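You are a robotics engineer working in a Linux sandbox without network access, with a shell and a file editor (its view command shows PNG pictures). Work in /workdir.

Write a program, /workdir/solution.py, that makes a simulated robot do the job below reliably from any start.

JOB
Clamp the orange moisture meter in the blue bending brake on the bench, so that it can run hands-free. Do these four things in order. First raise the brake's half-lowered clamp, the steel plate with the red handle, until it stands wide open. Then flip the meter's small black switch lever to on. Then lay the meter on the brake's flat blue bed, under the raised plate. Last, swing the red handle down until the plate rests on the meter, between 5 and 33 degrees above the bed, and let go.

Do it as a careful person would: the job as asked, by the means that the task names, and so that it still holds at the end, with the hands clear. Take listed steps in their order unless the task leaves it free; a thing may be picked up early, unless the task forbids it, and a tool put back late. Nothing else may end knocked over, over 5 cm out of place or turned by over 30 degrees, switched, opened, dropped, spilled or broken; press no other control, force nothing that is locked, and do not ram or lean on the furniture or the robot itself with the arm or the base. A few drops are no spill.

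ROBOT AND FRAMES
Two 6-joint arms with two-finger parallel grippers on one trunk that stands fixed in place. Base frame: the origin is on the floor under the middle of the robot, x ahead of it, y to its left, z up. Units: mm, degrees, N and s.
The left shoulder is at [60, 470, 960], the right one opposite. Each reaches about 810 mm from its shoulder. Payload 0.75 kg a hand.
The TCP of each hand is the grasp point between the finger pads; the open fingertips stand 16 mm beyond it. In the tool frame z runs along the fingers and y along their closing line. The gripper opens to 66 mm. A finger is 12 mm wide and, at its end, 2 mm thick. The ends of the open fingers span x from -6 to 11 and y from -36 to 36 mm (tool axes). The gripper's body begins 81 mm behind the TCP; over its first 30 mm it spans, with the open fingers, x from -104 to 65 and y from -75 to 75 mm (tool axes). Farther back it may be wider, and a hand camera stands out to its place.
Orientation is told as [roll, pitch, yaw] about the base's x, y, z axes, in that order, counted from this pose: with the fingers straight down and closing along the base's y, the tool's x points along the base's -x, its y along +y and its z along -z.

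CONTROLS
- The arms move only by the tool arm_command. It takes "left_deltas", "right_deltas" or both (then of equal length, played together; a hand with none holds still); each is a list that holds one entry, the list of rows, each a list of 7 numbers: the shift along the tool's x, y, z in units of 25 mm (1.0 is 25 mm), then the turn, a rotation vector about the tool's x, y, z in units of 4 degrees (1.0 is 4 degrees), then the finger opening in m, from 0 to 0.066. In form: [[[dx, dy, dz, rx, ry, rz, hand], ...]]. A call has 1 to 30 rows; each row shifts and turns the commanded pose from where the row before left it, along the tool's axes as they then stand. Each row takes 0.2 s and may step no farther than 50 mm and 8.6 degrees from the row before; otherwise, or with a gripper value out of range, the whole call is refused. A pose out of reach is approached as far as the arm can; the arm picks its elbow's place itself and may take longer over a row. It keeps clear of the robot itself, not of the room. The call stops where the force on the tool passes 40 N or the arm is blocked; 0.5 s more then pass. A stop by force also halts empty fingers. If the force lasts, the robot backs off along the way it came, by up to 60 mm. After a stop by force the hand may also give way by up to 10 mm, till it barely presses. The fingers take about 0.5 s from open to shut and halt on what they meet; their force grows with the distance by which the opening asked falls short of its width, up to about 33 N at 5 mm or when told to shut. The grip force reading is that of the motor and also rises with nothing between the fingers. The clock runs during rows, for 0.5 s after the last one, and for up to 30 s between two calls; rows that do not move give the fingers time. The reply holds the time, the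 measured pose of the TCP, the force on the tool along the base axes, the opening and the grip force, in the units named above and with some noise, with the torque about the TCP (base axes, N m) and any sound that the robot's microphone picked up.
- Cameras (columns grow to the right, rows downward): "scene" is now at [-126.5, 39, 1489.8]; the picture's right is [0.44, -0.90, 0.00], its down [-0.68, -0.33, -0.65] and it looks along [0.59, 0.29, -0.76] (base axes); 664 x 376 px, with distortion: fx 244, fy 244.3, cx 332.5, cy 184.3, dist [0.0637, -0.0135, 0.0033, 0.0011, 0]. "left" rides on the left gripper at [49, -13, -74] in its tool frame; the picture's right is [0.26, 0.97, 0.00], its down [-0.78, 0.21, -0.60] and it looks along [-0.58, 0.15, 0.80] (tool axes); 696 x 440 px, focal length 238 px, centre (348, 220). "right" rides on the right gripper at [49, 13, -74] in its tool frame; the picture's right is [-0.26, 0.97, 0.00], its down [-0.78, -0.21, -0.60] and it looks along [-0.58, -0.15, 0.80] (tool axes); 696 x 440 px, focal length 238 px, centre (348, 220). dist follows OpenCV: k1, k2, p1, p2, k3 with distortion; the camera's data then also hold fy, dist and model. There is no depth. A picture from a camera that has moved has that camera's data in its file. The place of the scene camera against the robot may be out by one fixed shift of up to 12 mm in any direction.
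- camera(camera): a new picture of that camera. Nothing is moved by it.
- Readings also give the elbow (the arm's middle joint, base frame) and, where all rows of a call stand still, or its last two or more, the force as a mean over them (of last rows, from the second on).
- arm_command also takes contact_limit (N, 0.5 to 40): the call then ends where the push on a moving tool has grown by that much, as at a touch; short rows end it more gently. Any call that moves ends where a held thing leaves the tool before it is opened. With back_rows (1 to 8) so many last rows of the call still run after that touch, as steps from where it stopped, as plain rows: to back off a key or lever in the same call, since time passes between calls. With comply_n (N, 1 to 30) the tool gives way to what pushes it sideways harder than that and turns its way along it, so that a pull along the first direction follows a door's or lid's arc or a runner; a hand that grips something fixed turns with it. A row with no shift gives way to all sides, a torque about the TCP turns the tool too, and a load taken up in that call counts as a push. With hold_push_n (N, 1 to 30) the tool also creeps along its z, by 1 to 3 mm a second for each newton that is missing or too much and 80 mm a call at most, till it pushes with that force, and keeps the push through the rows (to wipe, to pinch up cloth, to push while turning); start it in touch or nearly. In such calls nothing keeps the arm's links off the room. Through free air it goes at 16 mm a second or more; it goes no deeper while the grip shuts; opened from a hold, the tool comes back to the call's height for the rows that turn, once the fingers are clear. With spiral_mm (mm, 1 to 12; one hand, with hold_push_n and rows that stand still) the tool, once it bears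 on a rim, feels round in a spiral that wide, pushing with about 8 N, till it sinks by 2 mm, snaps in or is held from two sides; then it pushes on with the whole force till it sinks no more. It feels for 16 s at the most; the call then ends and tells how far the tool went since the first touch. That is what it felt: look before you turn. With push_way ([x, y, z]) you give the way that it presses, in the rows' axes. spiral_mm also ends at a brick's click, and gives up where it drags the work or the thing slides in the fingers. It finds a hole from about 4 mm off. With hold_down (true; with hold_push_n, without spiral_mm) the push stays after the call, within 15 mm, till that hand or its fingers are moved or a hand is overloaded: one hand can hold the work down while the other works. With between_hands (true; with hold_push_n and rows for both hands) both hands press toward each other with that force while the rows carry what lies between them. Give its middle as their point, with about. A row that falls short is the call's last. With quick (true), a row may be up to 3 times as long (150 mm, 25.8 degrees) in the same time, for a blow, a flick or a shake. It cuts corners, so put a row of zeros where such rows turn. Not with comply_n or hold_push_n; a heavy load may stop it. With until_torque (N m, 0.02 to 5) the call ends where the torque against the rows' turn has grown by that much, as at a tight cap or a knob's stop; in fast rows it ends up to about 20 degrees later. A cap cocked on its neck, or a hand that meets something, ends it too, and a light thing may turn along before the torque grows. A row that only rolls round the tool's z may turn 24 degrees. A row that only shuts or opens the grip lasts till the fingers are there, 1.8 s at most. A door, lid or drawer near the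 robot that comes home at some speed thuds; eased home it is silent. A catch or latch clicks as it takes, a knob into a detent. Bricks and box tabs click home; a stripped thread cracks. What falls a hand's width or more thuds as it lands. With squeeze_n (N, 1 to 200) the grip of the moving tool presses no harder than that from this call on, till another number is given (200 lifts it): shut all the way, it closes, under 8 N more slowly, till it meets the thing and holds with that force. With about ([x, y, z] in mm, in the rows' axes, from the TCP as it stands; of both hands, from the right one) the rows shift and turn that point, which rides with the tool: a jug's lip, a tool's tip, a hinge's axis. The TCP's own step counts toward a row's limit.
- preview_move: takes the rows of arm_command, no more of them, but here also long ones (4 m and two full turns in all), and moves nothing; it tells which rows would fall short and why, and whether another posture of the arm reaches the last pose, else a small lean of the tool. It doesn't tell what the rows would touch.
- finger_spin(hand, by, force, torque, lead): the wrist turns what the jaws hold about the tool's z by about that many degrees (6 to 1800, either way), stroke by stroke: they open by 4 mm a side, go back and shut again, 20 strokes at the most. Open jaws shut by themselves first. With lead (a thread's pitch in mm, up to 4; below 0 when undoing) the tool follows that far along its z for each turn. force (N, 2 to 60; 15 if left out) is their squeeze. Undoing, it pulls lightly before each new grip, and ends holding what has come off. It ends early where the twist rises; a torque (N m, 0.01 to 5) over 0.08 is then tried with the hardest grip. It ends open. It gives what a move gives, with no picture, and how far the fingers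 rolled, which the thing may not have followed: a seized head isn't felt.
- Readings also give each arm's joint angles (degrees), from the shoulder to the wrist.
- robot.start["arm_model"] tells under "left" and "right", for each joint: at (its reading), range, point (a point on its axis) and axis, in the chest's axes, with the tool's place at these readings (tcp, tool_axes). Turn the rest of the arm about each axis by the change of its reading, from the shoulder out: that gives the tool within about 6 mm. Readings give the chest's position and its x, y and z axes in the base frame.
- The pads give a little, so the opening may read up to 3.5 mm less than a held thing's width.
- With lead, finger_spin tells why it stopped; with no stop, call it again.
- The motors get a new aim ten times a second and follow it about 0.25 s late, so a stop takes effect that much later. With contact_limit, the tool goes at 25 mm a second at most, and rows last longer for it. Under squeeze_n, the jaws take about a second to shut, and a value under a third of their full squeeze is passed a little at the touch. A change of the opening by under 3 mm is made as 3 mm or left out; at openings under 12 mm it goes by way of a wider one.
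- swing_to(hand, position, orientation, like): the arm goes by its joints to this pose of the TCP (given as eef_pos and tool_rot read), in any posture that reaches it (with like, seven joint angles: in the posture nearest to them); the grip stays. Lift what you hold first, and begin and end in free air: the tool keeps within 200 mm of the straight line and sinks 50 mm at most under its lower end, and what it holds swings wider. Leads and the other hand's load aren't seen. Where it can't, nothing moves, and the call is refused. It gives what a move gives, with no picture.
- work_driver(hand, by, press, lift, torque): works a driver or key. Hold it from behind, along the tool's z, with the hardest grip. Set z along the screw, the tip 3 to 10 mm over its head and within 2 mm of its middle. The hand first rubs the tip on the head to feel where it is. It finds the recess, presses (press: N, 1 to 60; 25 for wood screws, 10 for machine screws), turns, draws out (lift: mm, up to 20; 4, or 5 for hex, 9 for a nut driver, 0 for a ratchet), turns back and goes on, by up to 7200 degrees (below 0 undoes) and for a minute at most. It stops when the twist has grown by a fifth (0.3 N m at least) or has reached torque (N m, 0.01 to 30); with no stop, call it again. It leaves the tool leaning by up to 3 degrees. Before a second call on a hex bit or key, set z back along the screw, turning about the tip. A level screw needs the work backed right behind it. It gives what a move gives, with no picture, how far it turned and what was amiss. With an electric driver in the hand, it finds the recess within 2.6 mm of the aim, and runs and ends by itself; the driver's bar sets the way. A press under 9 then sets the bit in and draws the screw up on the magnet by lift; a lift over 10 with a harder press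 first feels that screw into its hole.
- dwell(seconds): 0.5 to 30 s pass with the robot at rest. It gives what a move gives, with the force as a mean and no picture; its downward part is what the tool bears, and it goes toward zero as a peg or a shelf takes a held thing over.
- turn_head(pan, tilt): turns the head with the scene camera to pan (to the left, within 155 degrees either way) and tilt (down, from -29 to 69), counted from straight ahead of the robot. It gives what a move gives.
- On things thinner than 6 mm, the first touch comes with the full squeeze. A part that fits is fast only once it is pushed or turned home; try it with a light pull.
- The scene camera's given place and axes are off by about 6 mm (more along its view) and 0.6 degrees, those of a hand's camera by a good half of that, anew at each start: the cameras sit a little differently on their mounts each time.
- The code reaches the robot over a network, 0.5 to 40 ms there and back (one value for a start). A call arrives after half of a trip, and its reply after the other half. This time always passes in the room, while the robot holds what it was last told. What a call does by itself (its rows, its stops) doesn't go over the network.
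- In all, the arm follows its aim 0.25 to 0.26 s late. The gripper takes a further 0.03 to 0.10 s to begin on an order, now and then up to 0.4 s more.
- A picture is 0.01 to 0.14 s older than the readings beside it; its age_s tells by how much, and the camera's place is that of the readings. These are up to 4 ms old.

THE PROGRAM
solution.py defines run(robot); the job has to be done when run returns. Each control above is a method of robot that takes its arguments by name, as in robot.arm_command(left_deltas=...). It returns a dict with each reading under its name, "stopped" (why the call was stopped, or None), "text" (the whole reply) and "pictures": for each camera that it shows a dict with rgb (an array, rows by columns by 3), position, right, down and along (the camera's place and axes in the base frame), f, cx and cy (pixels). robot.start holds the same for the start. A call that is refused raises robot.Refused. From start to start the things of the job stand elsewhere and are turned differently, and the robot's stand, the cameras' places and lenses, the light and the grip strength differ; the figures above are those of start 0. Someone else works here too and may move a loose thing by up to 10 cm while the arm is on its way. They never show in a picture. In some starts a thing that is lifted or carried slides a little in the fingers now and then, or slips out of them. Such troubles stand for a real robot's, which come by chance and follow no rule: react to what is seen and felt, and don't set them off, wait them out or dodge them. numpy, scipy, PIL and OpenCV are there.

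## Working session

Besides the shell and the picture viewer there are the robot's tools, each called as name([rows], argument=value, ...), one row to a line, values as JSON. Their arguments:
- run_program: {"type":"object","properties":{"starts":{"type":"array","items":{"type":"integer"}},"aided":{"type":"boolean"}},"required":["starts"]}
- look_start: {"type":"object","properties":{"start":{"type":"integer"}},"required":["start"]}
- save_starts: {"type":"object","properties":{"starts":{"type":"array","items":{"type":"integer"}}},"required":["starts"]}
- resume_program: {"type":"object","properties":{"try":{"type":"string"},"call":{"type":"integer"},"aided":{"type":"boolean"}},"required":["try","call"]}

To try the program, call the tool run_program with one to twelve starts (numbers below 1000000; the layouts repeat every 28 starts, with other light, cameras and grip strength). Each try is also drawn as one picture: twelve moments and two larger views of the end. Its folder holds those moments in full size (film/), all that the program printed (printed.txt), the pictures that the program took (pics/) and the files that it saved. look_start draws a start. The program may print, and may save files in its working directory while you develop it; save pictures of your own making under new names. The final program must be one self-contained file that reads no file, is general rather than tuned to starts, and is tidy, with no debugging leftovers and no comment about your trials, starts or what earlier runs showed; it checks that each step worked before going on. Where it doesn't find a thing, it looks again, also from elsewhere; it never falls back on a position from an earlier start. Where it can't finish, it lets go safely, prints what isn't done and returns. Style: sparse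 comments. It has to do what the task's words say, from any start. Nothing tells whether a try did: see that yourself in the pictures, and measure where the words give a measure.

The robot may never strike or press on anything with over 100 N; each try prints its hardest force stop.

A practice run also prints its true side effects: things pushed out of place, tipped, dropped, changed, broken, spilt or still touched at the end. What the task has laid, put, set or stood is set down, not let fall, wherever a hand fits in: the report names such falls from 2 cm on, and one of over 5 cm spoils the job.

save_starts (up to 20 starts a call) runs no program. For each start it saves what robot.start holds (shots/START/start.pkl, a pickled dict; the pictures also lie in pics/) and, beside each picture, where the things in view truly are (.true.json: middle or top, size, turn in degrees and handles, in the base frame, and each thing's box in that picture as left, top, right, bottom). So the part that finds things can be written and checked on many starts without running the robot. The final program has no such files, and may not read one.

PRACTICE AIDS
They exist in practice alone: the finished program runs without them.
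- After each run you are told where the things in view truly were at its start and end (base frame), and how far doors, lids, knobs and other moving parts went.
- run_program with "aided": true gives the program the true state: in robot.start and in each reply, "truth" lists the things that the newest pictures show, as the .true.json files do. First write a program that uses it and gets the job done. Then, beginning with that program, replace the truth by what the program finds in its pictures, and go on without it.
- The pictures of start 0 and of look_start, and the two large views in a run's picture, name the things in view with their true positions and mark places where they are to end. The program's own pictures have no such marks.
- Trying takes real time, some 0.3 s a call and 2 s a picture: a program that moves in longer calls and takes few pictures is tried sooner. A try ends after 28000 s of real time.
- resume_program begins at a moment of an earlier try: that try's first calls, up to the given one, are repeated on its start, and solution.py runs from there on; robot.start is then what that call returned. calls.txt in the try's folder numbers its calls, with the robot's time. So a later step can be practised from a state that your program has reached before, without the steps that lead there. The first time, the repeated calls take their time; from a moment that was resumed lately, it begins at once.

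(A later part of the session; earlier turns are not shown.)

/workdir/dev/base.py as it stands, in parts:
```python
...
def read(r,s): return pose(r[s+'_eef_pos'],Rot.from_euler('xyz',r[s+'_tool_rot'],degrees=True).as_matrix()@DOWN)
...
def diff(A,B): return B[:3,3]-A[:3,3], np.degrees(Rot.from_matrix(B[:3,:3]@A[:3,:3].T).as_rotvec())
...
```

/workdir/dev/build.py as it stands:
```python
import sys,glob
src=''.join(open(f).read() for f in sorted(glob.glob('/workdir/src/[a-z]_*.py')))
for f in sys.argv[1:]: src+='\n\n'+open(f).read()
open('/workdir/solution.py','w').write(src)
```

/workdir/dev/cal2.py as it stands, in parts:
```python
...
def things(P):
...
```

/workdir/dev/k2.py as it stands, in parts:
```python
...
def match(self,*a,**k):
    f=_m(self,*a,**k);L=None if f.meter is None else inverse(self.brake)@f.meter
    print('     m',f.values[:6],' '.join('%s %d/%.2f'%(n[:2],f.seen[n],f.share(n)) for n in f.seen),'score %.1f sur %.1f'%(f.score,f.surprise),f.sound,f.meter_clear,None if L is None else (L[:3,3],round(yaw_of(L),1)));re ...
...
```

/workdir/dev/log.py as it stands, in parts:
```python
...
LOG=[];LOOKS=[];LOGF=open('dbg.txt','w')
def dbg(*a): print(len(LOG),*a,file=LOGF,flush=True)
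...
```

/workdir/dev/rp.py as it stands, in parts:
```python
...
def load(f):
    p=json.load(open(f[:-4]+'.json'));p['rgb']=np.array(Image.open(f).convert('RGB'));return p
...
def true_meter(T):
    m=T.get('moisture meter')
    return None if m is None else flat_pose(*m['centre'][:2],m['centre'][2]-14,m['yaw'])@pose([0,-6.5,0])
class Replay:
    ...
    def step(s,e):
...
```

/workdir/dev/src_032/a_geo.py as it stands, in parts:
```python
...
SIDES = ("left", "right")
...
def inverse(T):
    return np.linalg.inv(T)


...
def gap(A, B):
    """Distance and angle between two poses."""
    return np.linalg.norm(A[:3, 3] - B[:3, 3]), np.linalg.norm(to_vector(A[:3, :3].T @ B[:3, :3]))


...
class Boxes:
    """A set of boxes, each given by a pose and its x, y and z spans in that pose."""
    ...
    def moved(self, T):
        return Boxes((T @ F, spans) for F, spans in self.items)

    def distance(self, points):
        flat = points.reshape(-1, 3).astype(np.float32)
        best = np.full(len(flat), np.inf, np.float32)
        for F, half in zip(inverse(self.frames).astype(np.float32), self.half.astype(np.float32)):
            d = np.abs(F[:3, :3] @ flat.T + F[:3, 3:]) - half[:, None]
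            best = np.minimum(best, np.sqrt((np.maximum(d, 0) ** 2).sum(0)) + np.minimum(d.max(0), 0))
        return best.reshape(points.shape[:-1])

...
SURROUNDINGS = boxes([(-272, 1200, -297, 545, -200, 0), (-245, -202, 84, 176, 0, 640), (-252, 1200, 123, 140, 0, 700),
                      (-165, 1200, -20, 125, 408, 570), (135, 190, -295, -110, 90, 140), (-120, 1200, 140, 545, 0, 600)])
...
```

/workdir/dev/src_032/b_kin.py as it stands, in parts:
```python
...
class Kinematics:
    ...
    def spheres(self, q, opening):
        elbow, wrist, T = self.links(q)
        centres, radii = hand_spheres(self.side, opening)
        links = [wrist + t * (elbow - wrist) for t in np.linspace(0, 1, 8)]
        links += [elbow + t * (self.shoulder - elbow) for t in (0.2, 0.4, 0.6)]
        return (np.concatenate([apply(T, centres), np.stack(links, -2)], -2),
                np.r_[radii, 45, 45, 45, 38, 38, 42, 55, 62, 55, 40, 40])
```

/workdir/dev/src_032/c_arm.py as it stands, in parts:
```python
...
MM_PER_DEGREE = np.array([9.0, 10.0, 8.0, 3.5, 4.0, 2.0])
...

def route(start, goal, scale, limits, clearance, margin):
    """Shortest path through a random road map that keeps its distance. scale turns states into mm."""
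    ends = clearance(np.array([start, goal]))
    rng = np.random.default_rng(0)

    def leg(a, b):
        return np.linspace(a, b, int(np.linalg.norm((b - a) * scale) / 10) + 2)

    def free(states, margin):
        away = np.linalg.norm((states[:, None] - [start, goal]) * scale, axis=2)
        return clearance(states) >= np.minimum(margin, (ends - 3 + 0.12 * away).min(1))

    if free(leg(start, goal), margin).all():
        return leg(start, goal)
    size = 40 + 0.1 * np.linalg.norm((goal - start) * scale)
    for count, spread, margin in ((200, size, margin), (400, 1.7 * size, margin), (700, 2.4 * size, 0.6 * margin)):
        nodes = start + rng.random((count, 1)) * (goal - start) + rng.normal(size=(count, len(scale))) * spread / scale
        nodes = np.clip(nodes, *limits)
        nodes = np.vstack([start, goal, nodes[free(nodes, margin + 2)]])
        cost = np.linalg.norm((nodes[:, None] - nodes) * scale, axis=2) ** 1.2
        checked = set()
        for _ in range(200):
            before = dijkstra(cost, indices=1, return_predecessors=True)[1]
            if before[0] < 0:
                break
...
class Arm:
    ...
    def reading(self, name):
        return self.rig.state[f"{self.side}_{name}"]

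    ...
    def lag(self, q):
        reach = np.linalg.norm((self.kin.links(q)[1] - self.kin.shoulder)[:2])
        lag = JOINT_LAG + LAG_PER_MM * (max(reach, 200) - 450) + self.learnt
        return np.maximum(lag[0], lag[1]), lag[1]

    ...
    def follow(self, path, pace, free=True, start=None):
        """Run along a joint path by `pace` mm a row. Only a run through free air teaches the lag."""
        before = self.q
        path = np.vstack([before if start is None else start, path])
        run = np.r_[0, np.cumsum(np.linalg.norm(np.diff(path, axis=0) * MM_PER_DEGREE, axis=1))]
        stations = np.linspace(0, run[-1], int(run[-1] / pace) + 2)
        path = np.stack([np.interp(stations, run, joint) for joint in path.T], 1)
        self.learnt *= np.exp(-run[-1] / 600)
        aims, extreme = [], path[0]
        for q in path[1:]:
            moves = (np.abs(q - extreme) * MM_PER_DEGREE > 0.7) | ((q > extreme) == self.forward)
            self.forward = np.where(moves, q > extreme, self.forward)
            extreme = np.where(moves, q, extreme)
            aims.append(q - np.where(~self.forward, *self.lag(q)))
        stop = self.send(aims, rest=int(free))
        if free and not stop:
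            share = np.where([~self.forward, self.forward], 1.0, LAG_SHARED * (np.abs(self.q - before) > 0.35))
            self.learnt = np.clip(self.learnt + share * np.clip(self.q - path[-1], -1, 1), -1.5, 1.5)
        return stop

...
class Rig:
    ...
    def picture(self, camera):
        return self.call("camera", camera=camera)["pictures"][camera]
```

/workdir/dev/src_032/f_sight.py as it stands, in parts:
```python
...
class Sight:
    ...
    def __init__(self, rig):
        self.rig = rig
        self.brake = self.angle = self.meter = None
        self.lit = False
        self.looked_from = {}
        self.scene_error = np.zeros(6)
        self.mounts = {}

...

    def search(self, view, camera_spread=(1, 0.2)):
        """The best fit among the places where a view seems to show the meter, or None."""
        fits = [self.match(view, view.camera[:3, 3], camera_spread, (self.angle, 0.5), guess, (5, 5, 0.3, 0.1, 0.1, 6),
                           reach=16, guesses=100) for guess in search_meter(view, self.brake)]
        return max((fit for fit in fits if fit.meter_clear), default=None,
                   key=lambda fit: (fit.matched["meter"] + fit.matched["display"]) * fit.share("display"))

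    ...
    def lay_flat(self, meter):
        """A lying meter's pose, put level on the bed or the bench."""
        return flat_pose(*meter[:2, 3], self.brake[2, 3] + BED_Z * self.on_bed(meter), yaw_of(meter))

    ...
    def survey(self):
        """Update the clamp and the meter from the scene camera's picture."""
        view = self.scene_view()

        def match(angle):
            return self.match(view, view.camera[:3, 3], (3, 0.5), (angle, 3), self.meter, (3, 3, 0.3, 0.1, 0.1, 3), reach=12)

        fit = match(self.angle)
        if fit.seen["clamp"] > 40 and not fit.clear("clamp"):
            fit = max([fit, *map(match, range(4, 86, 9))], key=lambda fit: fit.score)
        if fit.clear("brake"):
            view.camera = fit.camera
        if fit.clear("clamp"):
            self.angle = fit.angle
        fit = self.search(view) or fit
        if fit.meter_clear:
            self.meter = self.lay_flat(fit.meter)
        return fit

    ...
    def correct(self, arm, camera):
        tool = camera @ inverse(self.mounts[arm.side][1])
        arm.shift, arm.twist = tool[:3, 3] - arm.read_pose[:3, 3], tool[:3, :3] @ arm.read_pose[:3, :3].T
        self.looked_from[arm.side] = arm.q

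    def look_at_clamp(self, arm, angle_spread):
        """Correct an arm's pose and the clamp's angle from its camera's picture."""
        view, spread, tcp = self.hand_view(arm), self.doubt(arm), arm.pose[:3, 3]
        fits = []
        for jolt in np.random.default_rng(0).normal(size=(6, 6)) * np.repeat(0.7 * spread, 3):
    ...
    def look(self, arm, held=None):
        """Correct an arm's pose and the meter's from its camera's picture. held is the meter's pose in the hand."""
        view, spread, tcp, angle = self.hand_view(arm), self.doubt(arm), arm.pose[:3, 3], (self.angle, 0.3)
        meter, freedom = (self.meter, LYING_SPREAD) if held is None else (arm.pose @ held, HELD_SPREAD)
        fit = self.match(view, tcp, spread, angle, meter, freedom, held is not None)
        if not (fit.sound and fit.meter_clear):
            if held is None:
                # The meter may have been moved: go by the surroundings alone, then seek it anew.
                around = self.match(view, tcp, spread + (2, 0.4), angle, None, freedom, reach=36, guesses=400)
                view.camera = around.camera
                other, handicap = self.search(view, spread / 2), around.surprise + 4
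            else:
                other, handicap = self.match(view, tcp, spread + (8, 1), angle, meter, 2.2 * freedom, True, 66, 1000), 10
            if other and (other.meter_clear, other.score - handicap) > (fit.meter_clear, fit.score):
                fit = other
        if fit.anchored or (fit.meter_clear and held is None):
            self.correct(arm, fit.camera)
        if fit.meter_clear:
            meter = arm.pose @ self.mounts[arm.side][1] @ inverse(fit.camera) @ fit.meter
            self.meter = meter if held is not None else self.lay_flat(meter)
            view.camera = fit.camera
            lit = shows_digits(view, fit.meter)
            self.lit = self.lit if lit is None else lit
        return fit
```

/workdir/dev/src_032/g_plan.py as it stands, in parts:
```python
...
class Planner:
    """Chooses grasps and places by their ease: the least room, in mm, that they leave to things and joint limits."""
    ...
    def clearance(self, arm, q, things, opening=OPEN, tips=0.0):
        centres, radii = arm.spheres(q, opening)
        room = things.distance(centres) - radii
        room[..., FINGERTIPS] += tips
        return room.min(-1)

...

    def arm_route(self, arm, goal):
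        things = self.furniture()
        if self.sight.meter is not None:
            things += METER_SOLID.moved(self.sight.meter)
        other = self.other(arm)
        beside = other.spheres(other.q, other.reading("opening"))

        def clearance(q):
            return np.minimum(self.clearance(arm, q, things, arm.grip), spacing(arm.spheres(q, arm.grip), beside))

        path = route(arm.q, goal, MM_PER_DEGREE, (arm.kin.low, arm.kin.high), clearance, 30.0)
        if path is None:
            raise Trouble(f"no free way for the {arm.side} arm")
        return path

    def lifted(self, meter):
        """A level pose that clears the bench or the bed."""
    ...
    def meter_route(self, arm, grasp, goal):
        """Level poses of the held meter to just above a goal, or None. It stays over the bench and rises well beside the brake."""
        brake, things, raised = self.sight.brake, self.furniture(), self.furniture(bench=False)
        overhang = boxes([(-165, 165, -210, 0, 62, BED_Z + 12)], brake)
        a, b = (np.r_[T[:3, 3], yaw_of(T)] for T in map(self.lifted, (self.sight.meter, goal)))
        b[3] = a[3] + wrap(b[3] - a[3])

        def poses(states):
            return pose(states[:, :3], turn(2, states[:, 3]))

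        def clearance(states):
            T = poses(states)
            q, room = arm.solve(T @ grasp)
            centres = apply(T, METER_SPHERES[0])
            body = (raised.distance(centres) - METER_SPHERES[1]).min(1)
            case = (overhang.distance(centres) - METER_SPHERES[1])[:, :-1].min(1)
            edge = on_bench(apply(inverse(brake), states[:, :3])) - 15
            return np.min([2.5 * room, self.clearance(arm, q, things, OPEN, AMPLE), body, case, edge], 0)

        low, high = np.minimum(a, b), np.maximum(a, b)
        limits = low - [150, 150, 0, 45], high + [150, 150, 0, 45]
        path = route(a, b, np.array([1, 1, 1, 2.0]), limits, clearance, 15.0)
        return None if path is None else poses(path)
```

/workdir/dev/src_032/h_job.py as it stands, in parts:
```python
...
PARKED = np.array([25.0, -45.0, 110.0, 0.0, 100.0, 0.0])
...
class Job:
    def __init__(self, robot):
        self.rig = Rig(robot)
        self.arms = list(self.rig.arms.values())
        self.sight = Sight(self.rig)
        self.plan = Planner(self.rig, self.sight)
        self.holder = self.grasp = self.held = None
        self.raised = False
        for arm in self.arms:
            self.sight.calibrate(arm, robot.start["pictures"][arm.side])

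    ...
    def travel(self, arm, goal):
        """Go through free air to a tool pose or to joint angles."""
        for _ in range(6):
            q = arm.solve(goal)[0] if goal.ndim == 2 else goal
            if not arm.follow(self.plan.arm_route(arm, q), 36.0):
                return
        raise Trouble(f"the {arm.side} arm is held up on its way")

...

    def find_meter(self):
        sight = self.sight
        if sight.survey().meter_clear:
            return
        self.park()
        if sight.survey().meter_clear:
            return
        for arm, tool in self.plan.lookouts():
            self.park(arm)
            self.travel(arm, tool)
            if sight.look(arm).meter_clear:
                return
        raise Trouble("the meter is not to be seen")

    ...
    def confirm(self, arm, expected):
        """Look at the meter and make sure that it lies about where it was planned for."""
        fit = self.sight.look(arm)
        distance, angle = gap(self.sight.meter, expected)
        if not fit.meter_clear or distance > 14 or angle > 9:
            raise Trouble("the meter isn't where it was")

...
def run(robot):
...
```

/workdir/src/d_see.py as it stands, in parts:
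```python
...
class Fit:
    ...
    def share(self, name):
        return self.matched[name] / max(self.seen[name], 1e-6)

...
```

View /workdir/runs/033_start222/film.png

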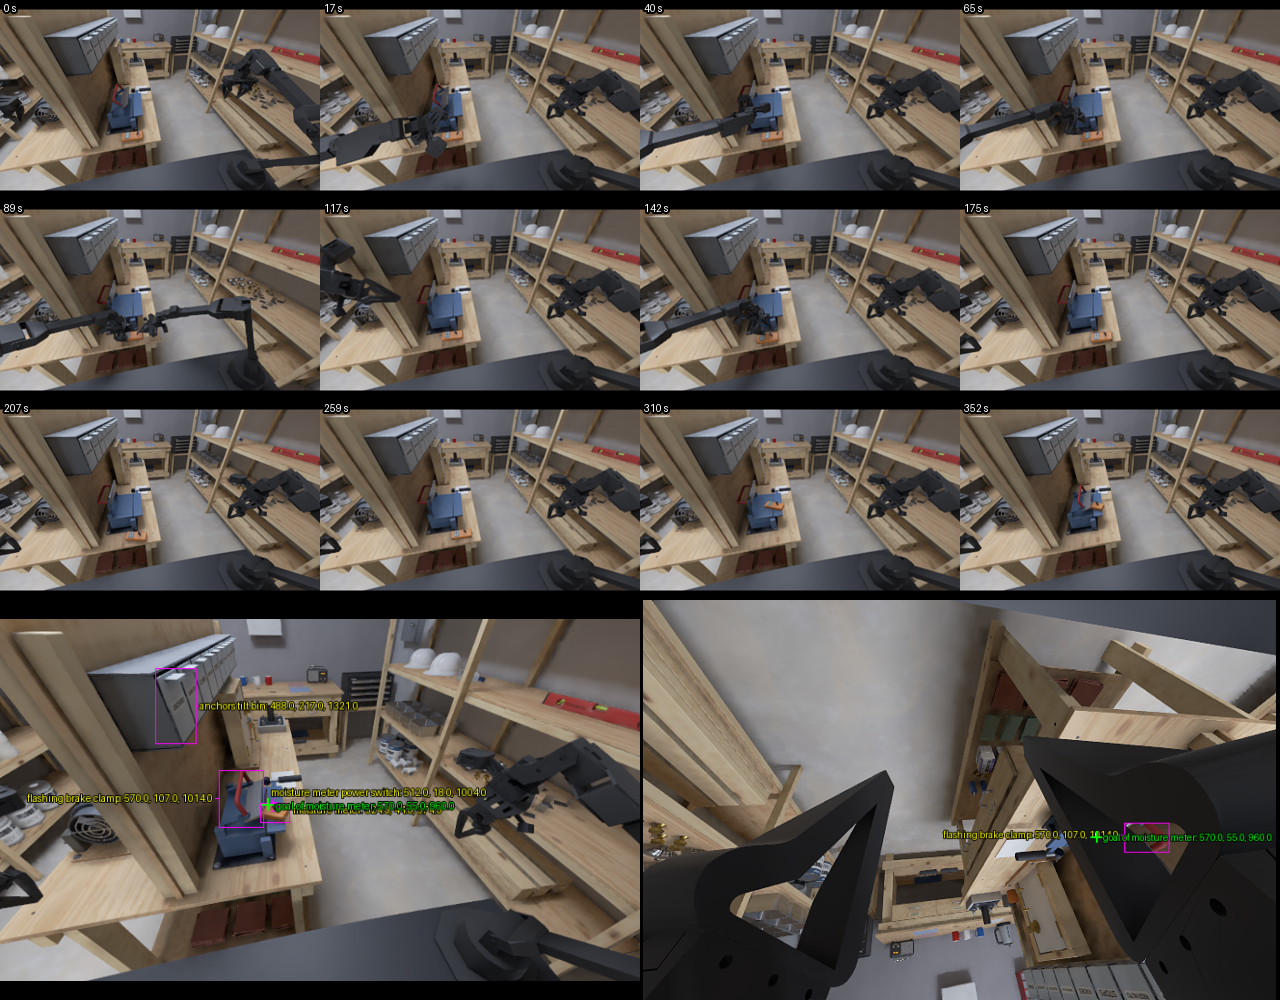

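```bash
cd /workdir && cat > dev/k3.py <<'E'
import glob,re,numpy as np
np.set_printoptions(precision=2,suppress=True)
A=[];seen=set()
for d in sorted(glob.glob('/workdir/runs/0[123]*/dbg.txt')):
    st=d.split('/')[-2].split('_')[1]
    L=open(d).read().split('\n');v=[]
    for tag in('CLOOK l','LOOK r'):
        l=next((l for l in L if re.match(r'\d+ '+tag,l)),None)
        if l and 'held' not in l: v.append(np.array(re.search(r'\[([^\]]*)\]',l).group(1).split(),float)[:3])
    if len(v)==2 and st not in seen: seen.add(st);A.append(v)
A=np.array(A);print(len(A))
for k in range(3): print('xyz'[k],np.corrcoef(A[:,0,k],A[:,1,k])[0,1],np.polyfit(A[:,0,k],A[:,1,k],1))
for s in(0,.3,.4,.5,.6,.7): e=np.linalg.norm(A[:,1]-s*A[:,0],axis=1);print(s,np.percentile(e,[50,90,97,100]))
E
python3 dev/k3.py; ls runs/033_start222/pics | grep png | tr '\n' ' '; cat dev/sheet.py
```

```text
67
x 0.5795754368019516 [0.49 2.92]
y 0.6507271488519742 [ 0.51 -0.54]
z -0.050991440687392704 [-0.04  2.88]
0 [12.29 18.53 20.48 24.86]
0.3 [ 9.83 16.42 18.41 21.84]
0.4 [ 9.13 15.97 18.11 21.66]
0.5 [ 8.67 15.18 18.27 22.46]
0.6 [ 8.68 16.66 19.2  23.28]
0.7 [ 8.69 17.55 20.67 24.12]
000_left.png 000_right.png 000_scene.png 001_scene.png 002_scene.png 009_left.png 012_left.png 027_left.png 031_scene.png 032_scene.png 036_left.png 039_left.png 043_left.png 047_right.png 049_right.png 068_left.png 074_left.png 080_right.png 083_scene.png 087_left.png 090_left.png 093_left.png 096_left.png 098_left.png 100_left.png 102_left.png 111_scene.png 113_right.png 117_right.png 120_right.png 122_right.png 131_scene.png 133_right.png 137_right.png 140_right.png 142_right.png 144_right.png 146_right.png 152_right.png 154_right.png 157_right.png 161_right.png 169_scene.png 171_right.png 174_right.png 178_right.png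 180_right.png 182_right.png 184_right.png 186_right.png 189_right.png 192_right.png 194_right.png 199_right.png 204_left.png 206_left.png 219_left.png 223_scene.png import sys,glob
from PIL import Image, ImageDraw
def sheet(files,out,cols=3,scale=1):
    w,h=int(696*scale),int(440*scale)
    im=Image.new('RGB',(w*cols,h*((len(files)+cols-1)//cols)))
    for i,f in enumerate(files):
        a=Image.open(f).convert('RGB');k=min(w/a.width,h/a.height);a=a.resize((int(a.width*k),int(a.height*k)),Image.LANCZOS)
        ImageDraw.Draw(a).text((3,3),'/'.join(f.split('/')[-3::2]),fill=(255,255,0));im.paste(a,((i%cols)*w,(i//cols)*h))
    im.save(out)
if __name__=='__main__': sheet(sys.argv[3:],'/workdir/pics/z.png',int(sys.argv[1]),float(sys.argv[2]))
```

```bash
cd /workdir && P=runs/033_start222/pics; python3 dev/sheet.py 4 0.5 $P/{096_left,098_left,100_left,102_left,117_right,120_right,122_right,131_scene,140_right,142_right,144_right,146_right,152_right,154_right,157_right,161_right}.png
```

```text
(no output)
```

View /workdir/pics/z.png

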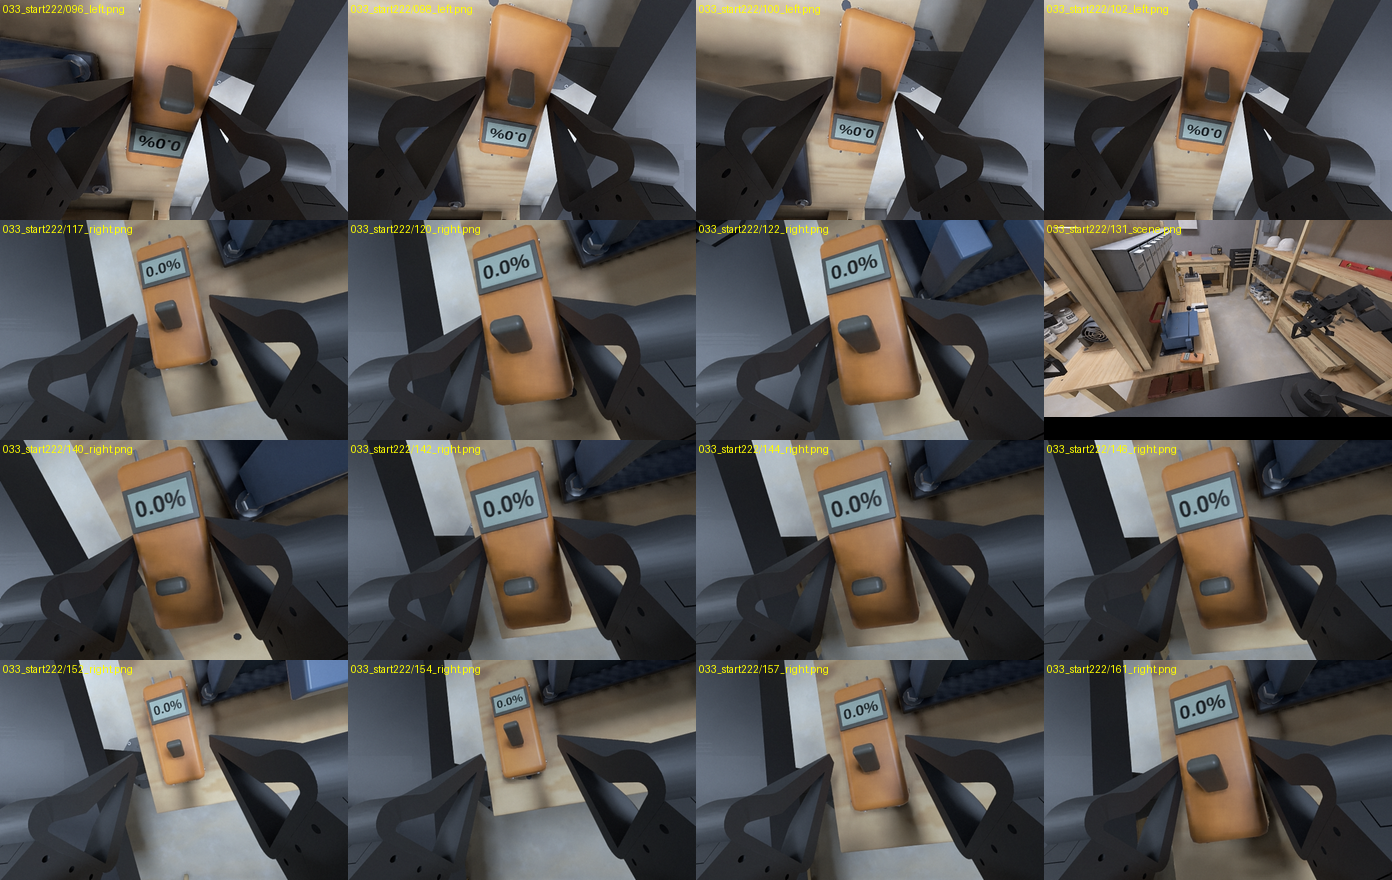

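```bash
cd /workdir && python3 - <<'E'
def sub(p,*pairs):
    s=open(p).read()
    for a,b in pairs:
        assert s.count(a)==1,(p,a,s.count(a))
        s=s.replace(a,b)
    open(p,'w').write(s)
sub('src/c_arm.py',
('''def route(start, goal, scale, limits, clearance, margin):
    """Shortest path through a random road map that keeps its distance. scale turns states into mm."""''',
'''def route(start, goal, scale, limits, clearance, margins):
    """Shortest path through a random road map that keeps the first margin it can. scale turns states into mm."""'''),
('''    if free(leg(start, goal), margin).all():
        return leg''','''    if free(leg(start, goal), margins[0]).all():
        return leg'''),
('''    for count, spread, margin in ((200, size, margin), (400, 1.7 * size, margin), (700, 2.4 * size, 0.6 * margin)):
''','''    for count, spread, margin in [(200, size, margins[0]), (400, 1.7 * size, margins[0])] + [
            (700, 2.4 * size, margin) for margin in margins[1:]]:
'''),
('''        """Run along a joint path by `pace` mm a row. Only a run through free air teaches the lag."""''',
'''        """Run along a joint path by `pace` mm a row (one value, or one a point). Only free air teaches the lag."""'''),
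('''        run = np.r_[0, np.cumsum(np.linalg.norm(np.diff(path, axis=0) * MM_PER_DEGREE, axis=1))]
        stations = np.linspace(0, run[-1], int(run[-1] / pace) + 2)
        path = np.stack([np.interp(stations, run, joint) for joint in path.T], 1)
        self.learnt *= np.exp(-run[-1] / 600)
''','''        steps = np.linalg.norm(np.diff(path, axis=0) * MM_PER_DEGREE, axis=1)
        rows = np.r_[0, np.cumsum(steps / pace)]
        stations = np.linspace(0, rows[-1], int(rows[-1]) + 2)
        path = np.stack([np.interp(stations, rows, joint) for joint in path.T], 1)
        self.learnt *= np.exp(-steps.sum() / 600)
'''))
sub('src/g_plan.py',
('''    def arm_route(self, arm, goal):
''','''    def arm_route(self, arm, goal):
        """A joint path through free air, and a pace along it that is slow near things."""
'''),
('clearance, 30.0)','clearance, (62.0, 52.0, 40.0, 28.0, 18.0))'),
('''arm")
        return path
''','''arm")
        return path, np.clip(0.5 * clearance(path), 15, 36)
'''),
('clearance, 15.0)','clearance, (15.0, 9.0))'))
sub('src/h_job.py',('arm.follow(self.plan.arm_route(arm, q), 36.0)','arm.follow(*self.plan.arm_route(arm, q))'))
sub('src/f_sight.py',
('self.brake = self.angle = self.meter = None','self.brake = self.angle = self.meter = self.close_up = None'),
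('''    def search(self, view, camera_spread=(1, 0.2)):
        """The best fit among the places where a view seems to show the meter, or None."""''',
'''    def search(self, view, camera_spread, *rivals):
        """The best fit among the rivals and the places where a view seems to show the meter, or None."""'''),
('for fit in fits if fit.meter_clear), default','for fit in (*rivals, *fits) if fit.meter_clear), default'),
('''        """Update the clamp and the meter from the scene camera's picture."""''',
'''        """Update the clamp and the meter from the scene camera's picture. A close-up that it bears out stands."""'''),
('''        fit = self.search(view) or fit
        if fit.meter_clear:
''','''        fit = self.search(view, (1, 0.2), fit) or fit
        if fit.meter_clear and not (self.meter is self.close_up is not None and max(gap(fit.meter, self.meter)) < 22):
'''),
('''        self.looked_from[arm.side] = arm.q
''','''        self.looked_from[arm.side] = arm.q
        for other in self.rig.arms.values():
            if other.side not in self.looked_from:
                # About half of the error is the scene camera's, which both arms share.
                other.shift = arm.shift * [0.5, 0.5, 0]
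'''),
('''            self.meter = meter if held is not None else self.lay_flat(meter)
''','''            self.close_up = self.lay_flat(meter)
            self.meter = meter if held is not None else self.close_up
'''))
E
grep -n "arm_route\|\.follow(\|\.search(" src/*.py; python3 dev/k2.py | grep -v '^     m'
cat > dev/k4.py <<'E'
exec(open('/workdir/dev/rp.py').read())
from multiprocessing import Pool
def one(run):
    R=Replay(run);LOG=pickle.load(open(R.d+'/log.pkl','rb'));plan=Planner(R.rig,R.sight);out=[];seen=set()
    for e in R.ev:
        if e['kind'] not in('LOOK','CLOOK') or e['held']: continue
        # looks that follow a long move
        prev=LOG[e['i']-2];prev2=LOG[e['i']-3];k=e['side']+'_deltas'
        n=sum(len(p[1][k][0]) for p in(prev,prev2) if k in p[1])
        if n<22: continue
        R.sight.angle=e['angle'];R.sight.meter=true_meter(e['T'])
        if R.sight.meter is not None: R.sight.meter=R.sight.brake@inverse(R.true_brake)@R.sight.meter
        arm=R.rig.arms[e['side']];R.rig.state=dict(e['state']);q=arm.q
        for a,b in((PARKED,q),(q,PARKED)):
            R.rig.state[e['side']+'_joint angles']=np.insert(a,2,0);t=time.process_time()
            try: path,pace=plan.arm_route(arm,b)
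            except Trouble as x: out.append((run,e['i'],'FAIL'));continue
            post=Boxes(SURROUNDINGS.items[1:]).moved(R.sight.brake)
            steps=np.linalg.norm(np.diff(path,axis=0)*MM_PER_DEGREE,axis=1)
            c=plan.clearance(arm,path,post)
            out.append((run,e['i'],e['side'],e['kind'],c.min(),min(c[0],c[-1]),steps.sum()/np.linalg.norm((a-b)*MM_PER_DEGREE),(steps/pace[1:]).sum(),time.process_time()-t))
    return out
runs=[os.path.basename(r) for p in('027','028','026','035') for r in sorted(glob.glob(f'/workdir/runs/{p}_*'))]
with Pool(6) as p: out=sum(p.map(one,runs),[])
print([o for o in out if o[2]=='FAIL']);out=[o for o in out if o[2]!='FAIL']
for side in SIDES:
  for kind in('CLOOK','LOOK'):
    A=np.array([o[4:] for o in out if o[2]==side and o[3]==kind])
    if len(A): print(side,kind,len(A));print(np.percentile(A,[0,5,50,95,100],axis=0).T)
E
python3 dev/k4.py
```

```text
src/c_arm.py:144:        return self.follow(path, pace, free, None if start is None else self.solve(start)[0])
src/f_sight.py:133:        fit = self.search(view, (1, 0.2), fit) or fit
src/f_sight.py:177:                other, handicap = self.search(view, spread / 2), around.surprise + 4
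src/g_plan.py:213:    def arm_route(self, arm, goal):
src/h_job.py:34:            if not arm.follow(*self.plan.arm_route(arm, q)):
030_scene.png True [-130.3 -236.8    0. ] -57.8
031_scene.png True [-130.7 -236.8    0. ] -57.7
034_right.png True [ -86.8 -227.4    0. ] -58.4
037_scene.png True [ -86.8 -227.4    0. ] -58.4
040_right.png True [ -78.  -222.9    0. ] -58.6
043_scene.png True [ -78.  -222.9    0. ] -58.6
046_right.png True [ -78.4 -222.9    0. ] -58.6
049_scene.png True [ -78.4 -222.9    0. ] -58.6
052_right.png True [ -79.2 -222.6    0. ] -58.5
true [[   0.5    0.8    0.   -68.5]
 [  -0.8    0.5    0.  -222.4]
 [   0.     0.     1.     0. ]
 [   0.     0.     0.     1. ]]
[]
left CLOOK 114
[[25.  27.8 43.1 64.4 86.1]
 [25.  27.8 43.1 89.7 99.1]
 [ 1.2  1.3  1.5  1.6  1.7]
 [25.  27.  32.7 38.4 41.5]
 [ 0.1  0.1  0.3  0.5  0.6]]
left LOOK 126
[[-8.8  6.2 40.9 73.5 96.2]
 [-8.8  6.2 40.9 96.3 96.4]
 [ 1.1  1.1  1.3  1.6  1.6]
 [25.7 27.8 35.1 42.3 47.4]
 [ 0.   0.1  0.1  0.3  0.5]]
right LOOK 146
[[119.1 144.3 246.2 320.6 330.2]
 [119.1 144.3 246.2 321.  332.2]
 [  1.    1.    1.    1.    1.1]
 [ 16.3  16.8  24.9  33.8  37.8]
 [  0.    0.    0.    0.    0.1]]
```

```bash
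cd /workdir && python3 - <<'E'
def sub(p,*pairs):
    s=open(p).read()
    for a,b in pairs:
        assert s.count(a)==1,(p,a,s.count(a))
        s=s.replace(a,b)
    open(p,'w').write(s)
sub('src/f_sight.py',
('self.brake = self.angle = self.meter = self.close_up = None','self.brake = self.angle = self.meter = None'),
(" A close-up that it bears out stands.",""),
(" and not (self.meter is self.close_up is not None and max(gap(fit.meter, self.meter)) < 22):",":"),
('''            self.close_up = self.lay_flat(meter)
            self.meter = meter if held is not None else self.close_up
''','''            self.meter = meter if held is not None else self.lay_flat(meter)
'''))
sub('src/h_job.py',
('''        self.raised = False
''','''        self.raised = False
        self.misled = 0
'''),
('''    def find_meter(self):
        sight = self.sight
        if sight.survey().meter_clear:
''','''    def find_meter(self):
        """Seek the meter anew, unless a hand's camera has corrected the scene camera twice running."""
        sight = self.sight
        if self.misled > 1 or sight.survey().meter_clear:
'''),
('''        if not fit.meter_clear or distance > 14 or angle > 9:
''','''        off = distance > 14 or angle > 9
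        self.misled = self.misled + 1 if fit.meter_clear and off else 0
        if off or not fit.meter_clear:
'''))
E
python3 dev/k2.py | grep -v '^     m' | head -9
cat > dev/k5.py <<'E'
exec(open('/workdir/dev/rp.py').read())
from multiprocessing import Pool
def one(run):
    R=Replay(run);plan=Planner(R.rig,R.sight);out=[];first=set()
    for e in R.ev:
        R.step(e)
        if e['kind'] not in('LOOK','CLOOK'): continue
        arm=R.rig.arms[e['side']];c,r=arm.spheres(arm.q,arm.reading('opening'))
        D=np.array([Boxes([it]).moved(R.sight.brake).distance(c)-r for it in SURROUNDINGS.items[1:]]);b,s=np.unravel_index(D.argmin(),D.shape)
        out.append((round(float(D.min()),1),run,e['i'],e['side'],e['kind'],int(b)+1,int(s),e['side'] not in first));first.add(e['side'])
    return out
runs=[os.path.basename(r) for p in('027','028','026','035') for r in sorted(glob.glob(f'/workdir/runs/{p}_*'))]
with Pool(6) as p: out=sum(p.map(one,runs),[])
for o in sorted(out)[:14]: print(o)
print('first');
for o in sorted(o for o in out if o[-1])[:6]: print(o)
E
python3 dev/k5.py
```

```text
030_scene.png True [-130.3 -236.8    0. ] -57.8
031_scene.png True [-130.7 -236.8    0. ] -57.7
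034_right.png True [ -86.8 -227.4    0. ] -58.4
037_scene.png True [ -71.6 -216.9    0. ] -47.4
040_right.png True [ -67.7 -222.9    0. ] -58.6
043_scene.png True [ -66.9 -222.5    0. ] -58.2
046_right.png True [ -67.7 -222.8    0. ] -58.5
049_scene.png True [ -67.1 -222.6    0. ] -58.4
052_right.png True [ -68.2 -222.6    0. ] -58.5
(6.1, '028_start138', 28, 'left', 'LOOK', 1, 27, False)
(6.6, '035_start222', 28, 'left', 'LOOK', 1, 27, False)
(6.9, '027_start133', 50, 'left', 'LOOK', 1, 21, False)
(7.0, '027_start130', 81, 'left', 'LOOK', 1, 27, False)
(7.6, '027_start130', 49, 'left', 'LOOK', 1, 21, False)
(9.4, '027_start128', 107, 'left', 'LOOK', 1, 21, False)
(11.0, '027_start135', 97, 'left', 'LOOK', 1, 27, False)
(11.7, '035_start222', 62, 'left', 'LOOK', 1, 28, False)
(12.1, '027_start135', 63, 'left', 'LOOK', 1, 27, False)
(12.4, '026_start126', 81, 'left', 'LOOK', 1, 21, False)
(13.5, '028_start128', 107, 'left', 'LOOK', 1, 21, False)
(14.3, '027_start121', 81, 'left', 'LOOK', 1, 21, False)
(15.3, '027_start121', 50, 'left', 'LOOK', 1, 21, False)
(15.7, '026_start126', 47, 'left', 'LOOK', 1, 21, False)
first
(93.2, '035_start213', 7, 'left', 'CLOOK', 1, 4, True)
(97.6, '027_start129', 7, 'left', 'CLOOK', 1, 4, True)
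(98.6, '028_start142', 7, 'left', 'CLOOK', 1, 4, True)
(98.9, '026_start122', 7, 'left', 'CLOOK', 1, 4, True)
(103.4, '028_start140', 7, 'left', 'CLOOK', 1, 4, True)
(103.9, '027_start136', 6, 'left', 'CLOOK', 1, 4, True)
```

```bash
cd /workdir && python3 dev/build.py dev/log.py
```

```text
(no output)
```

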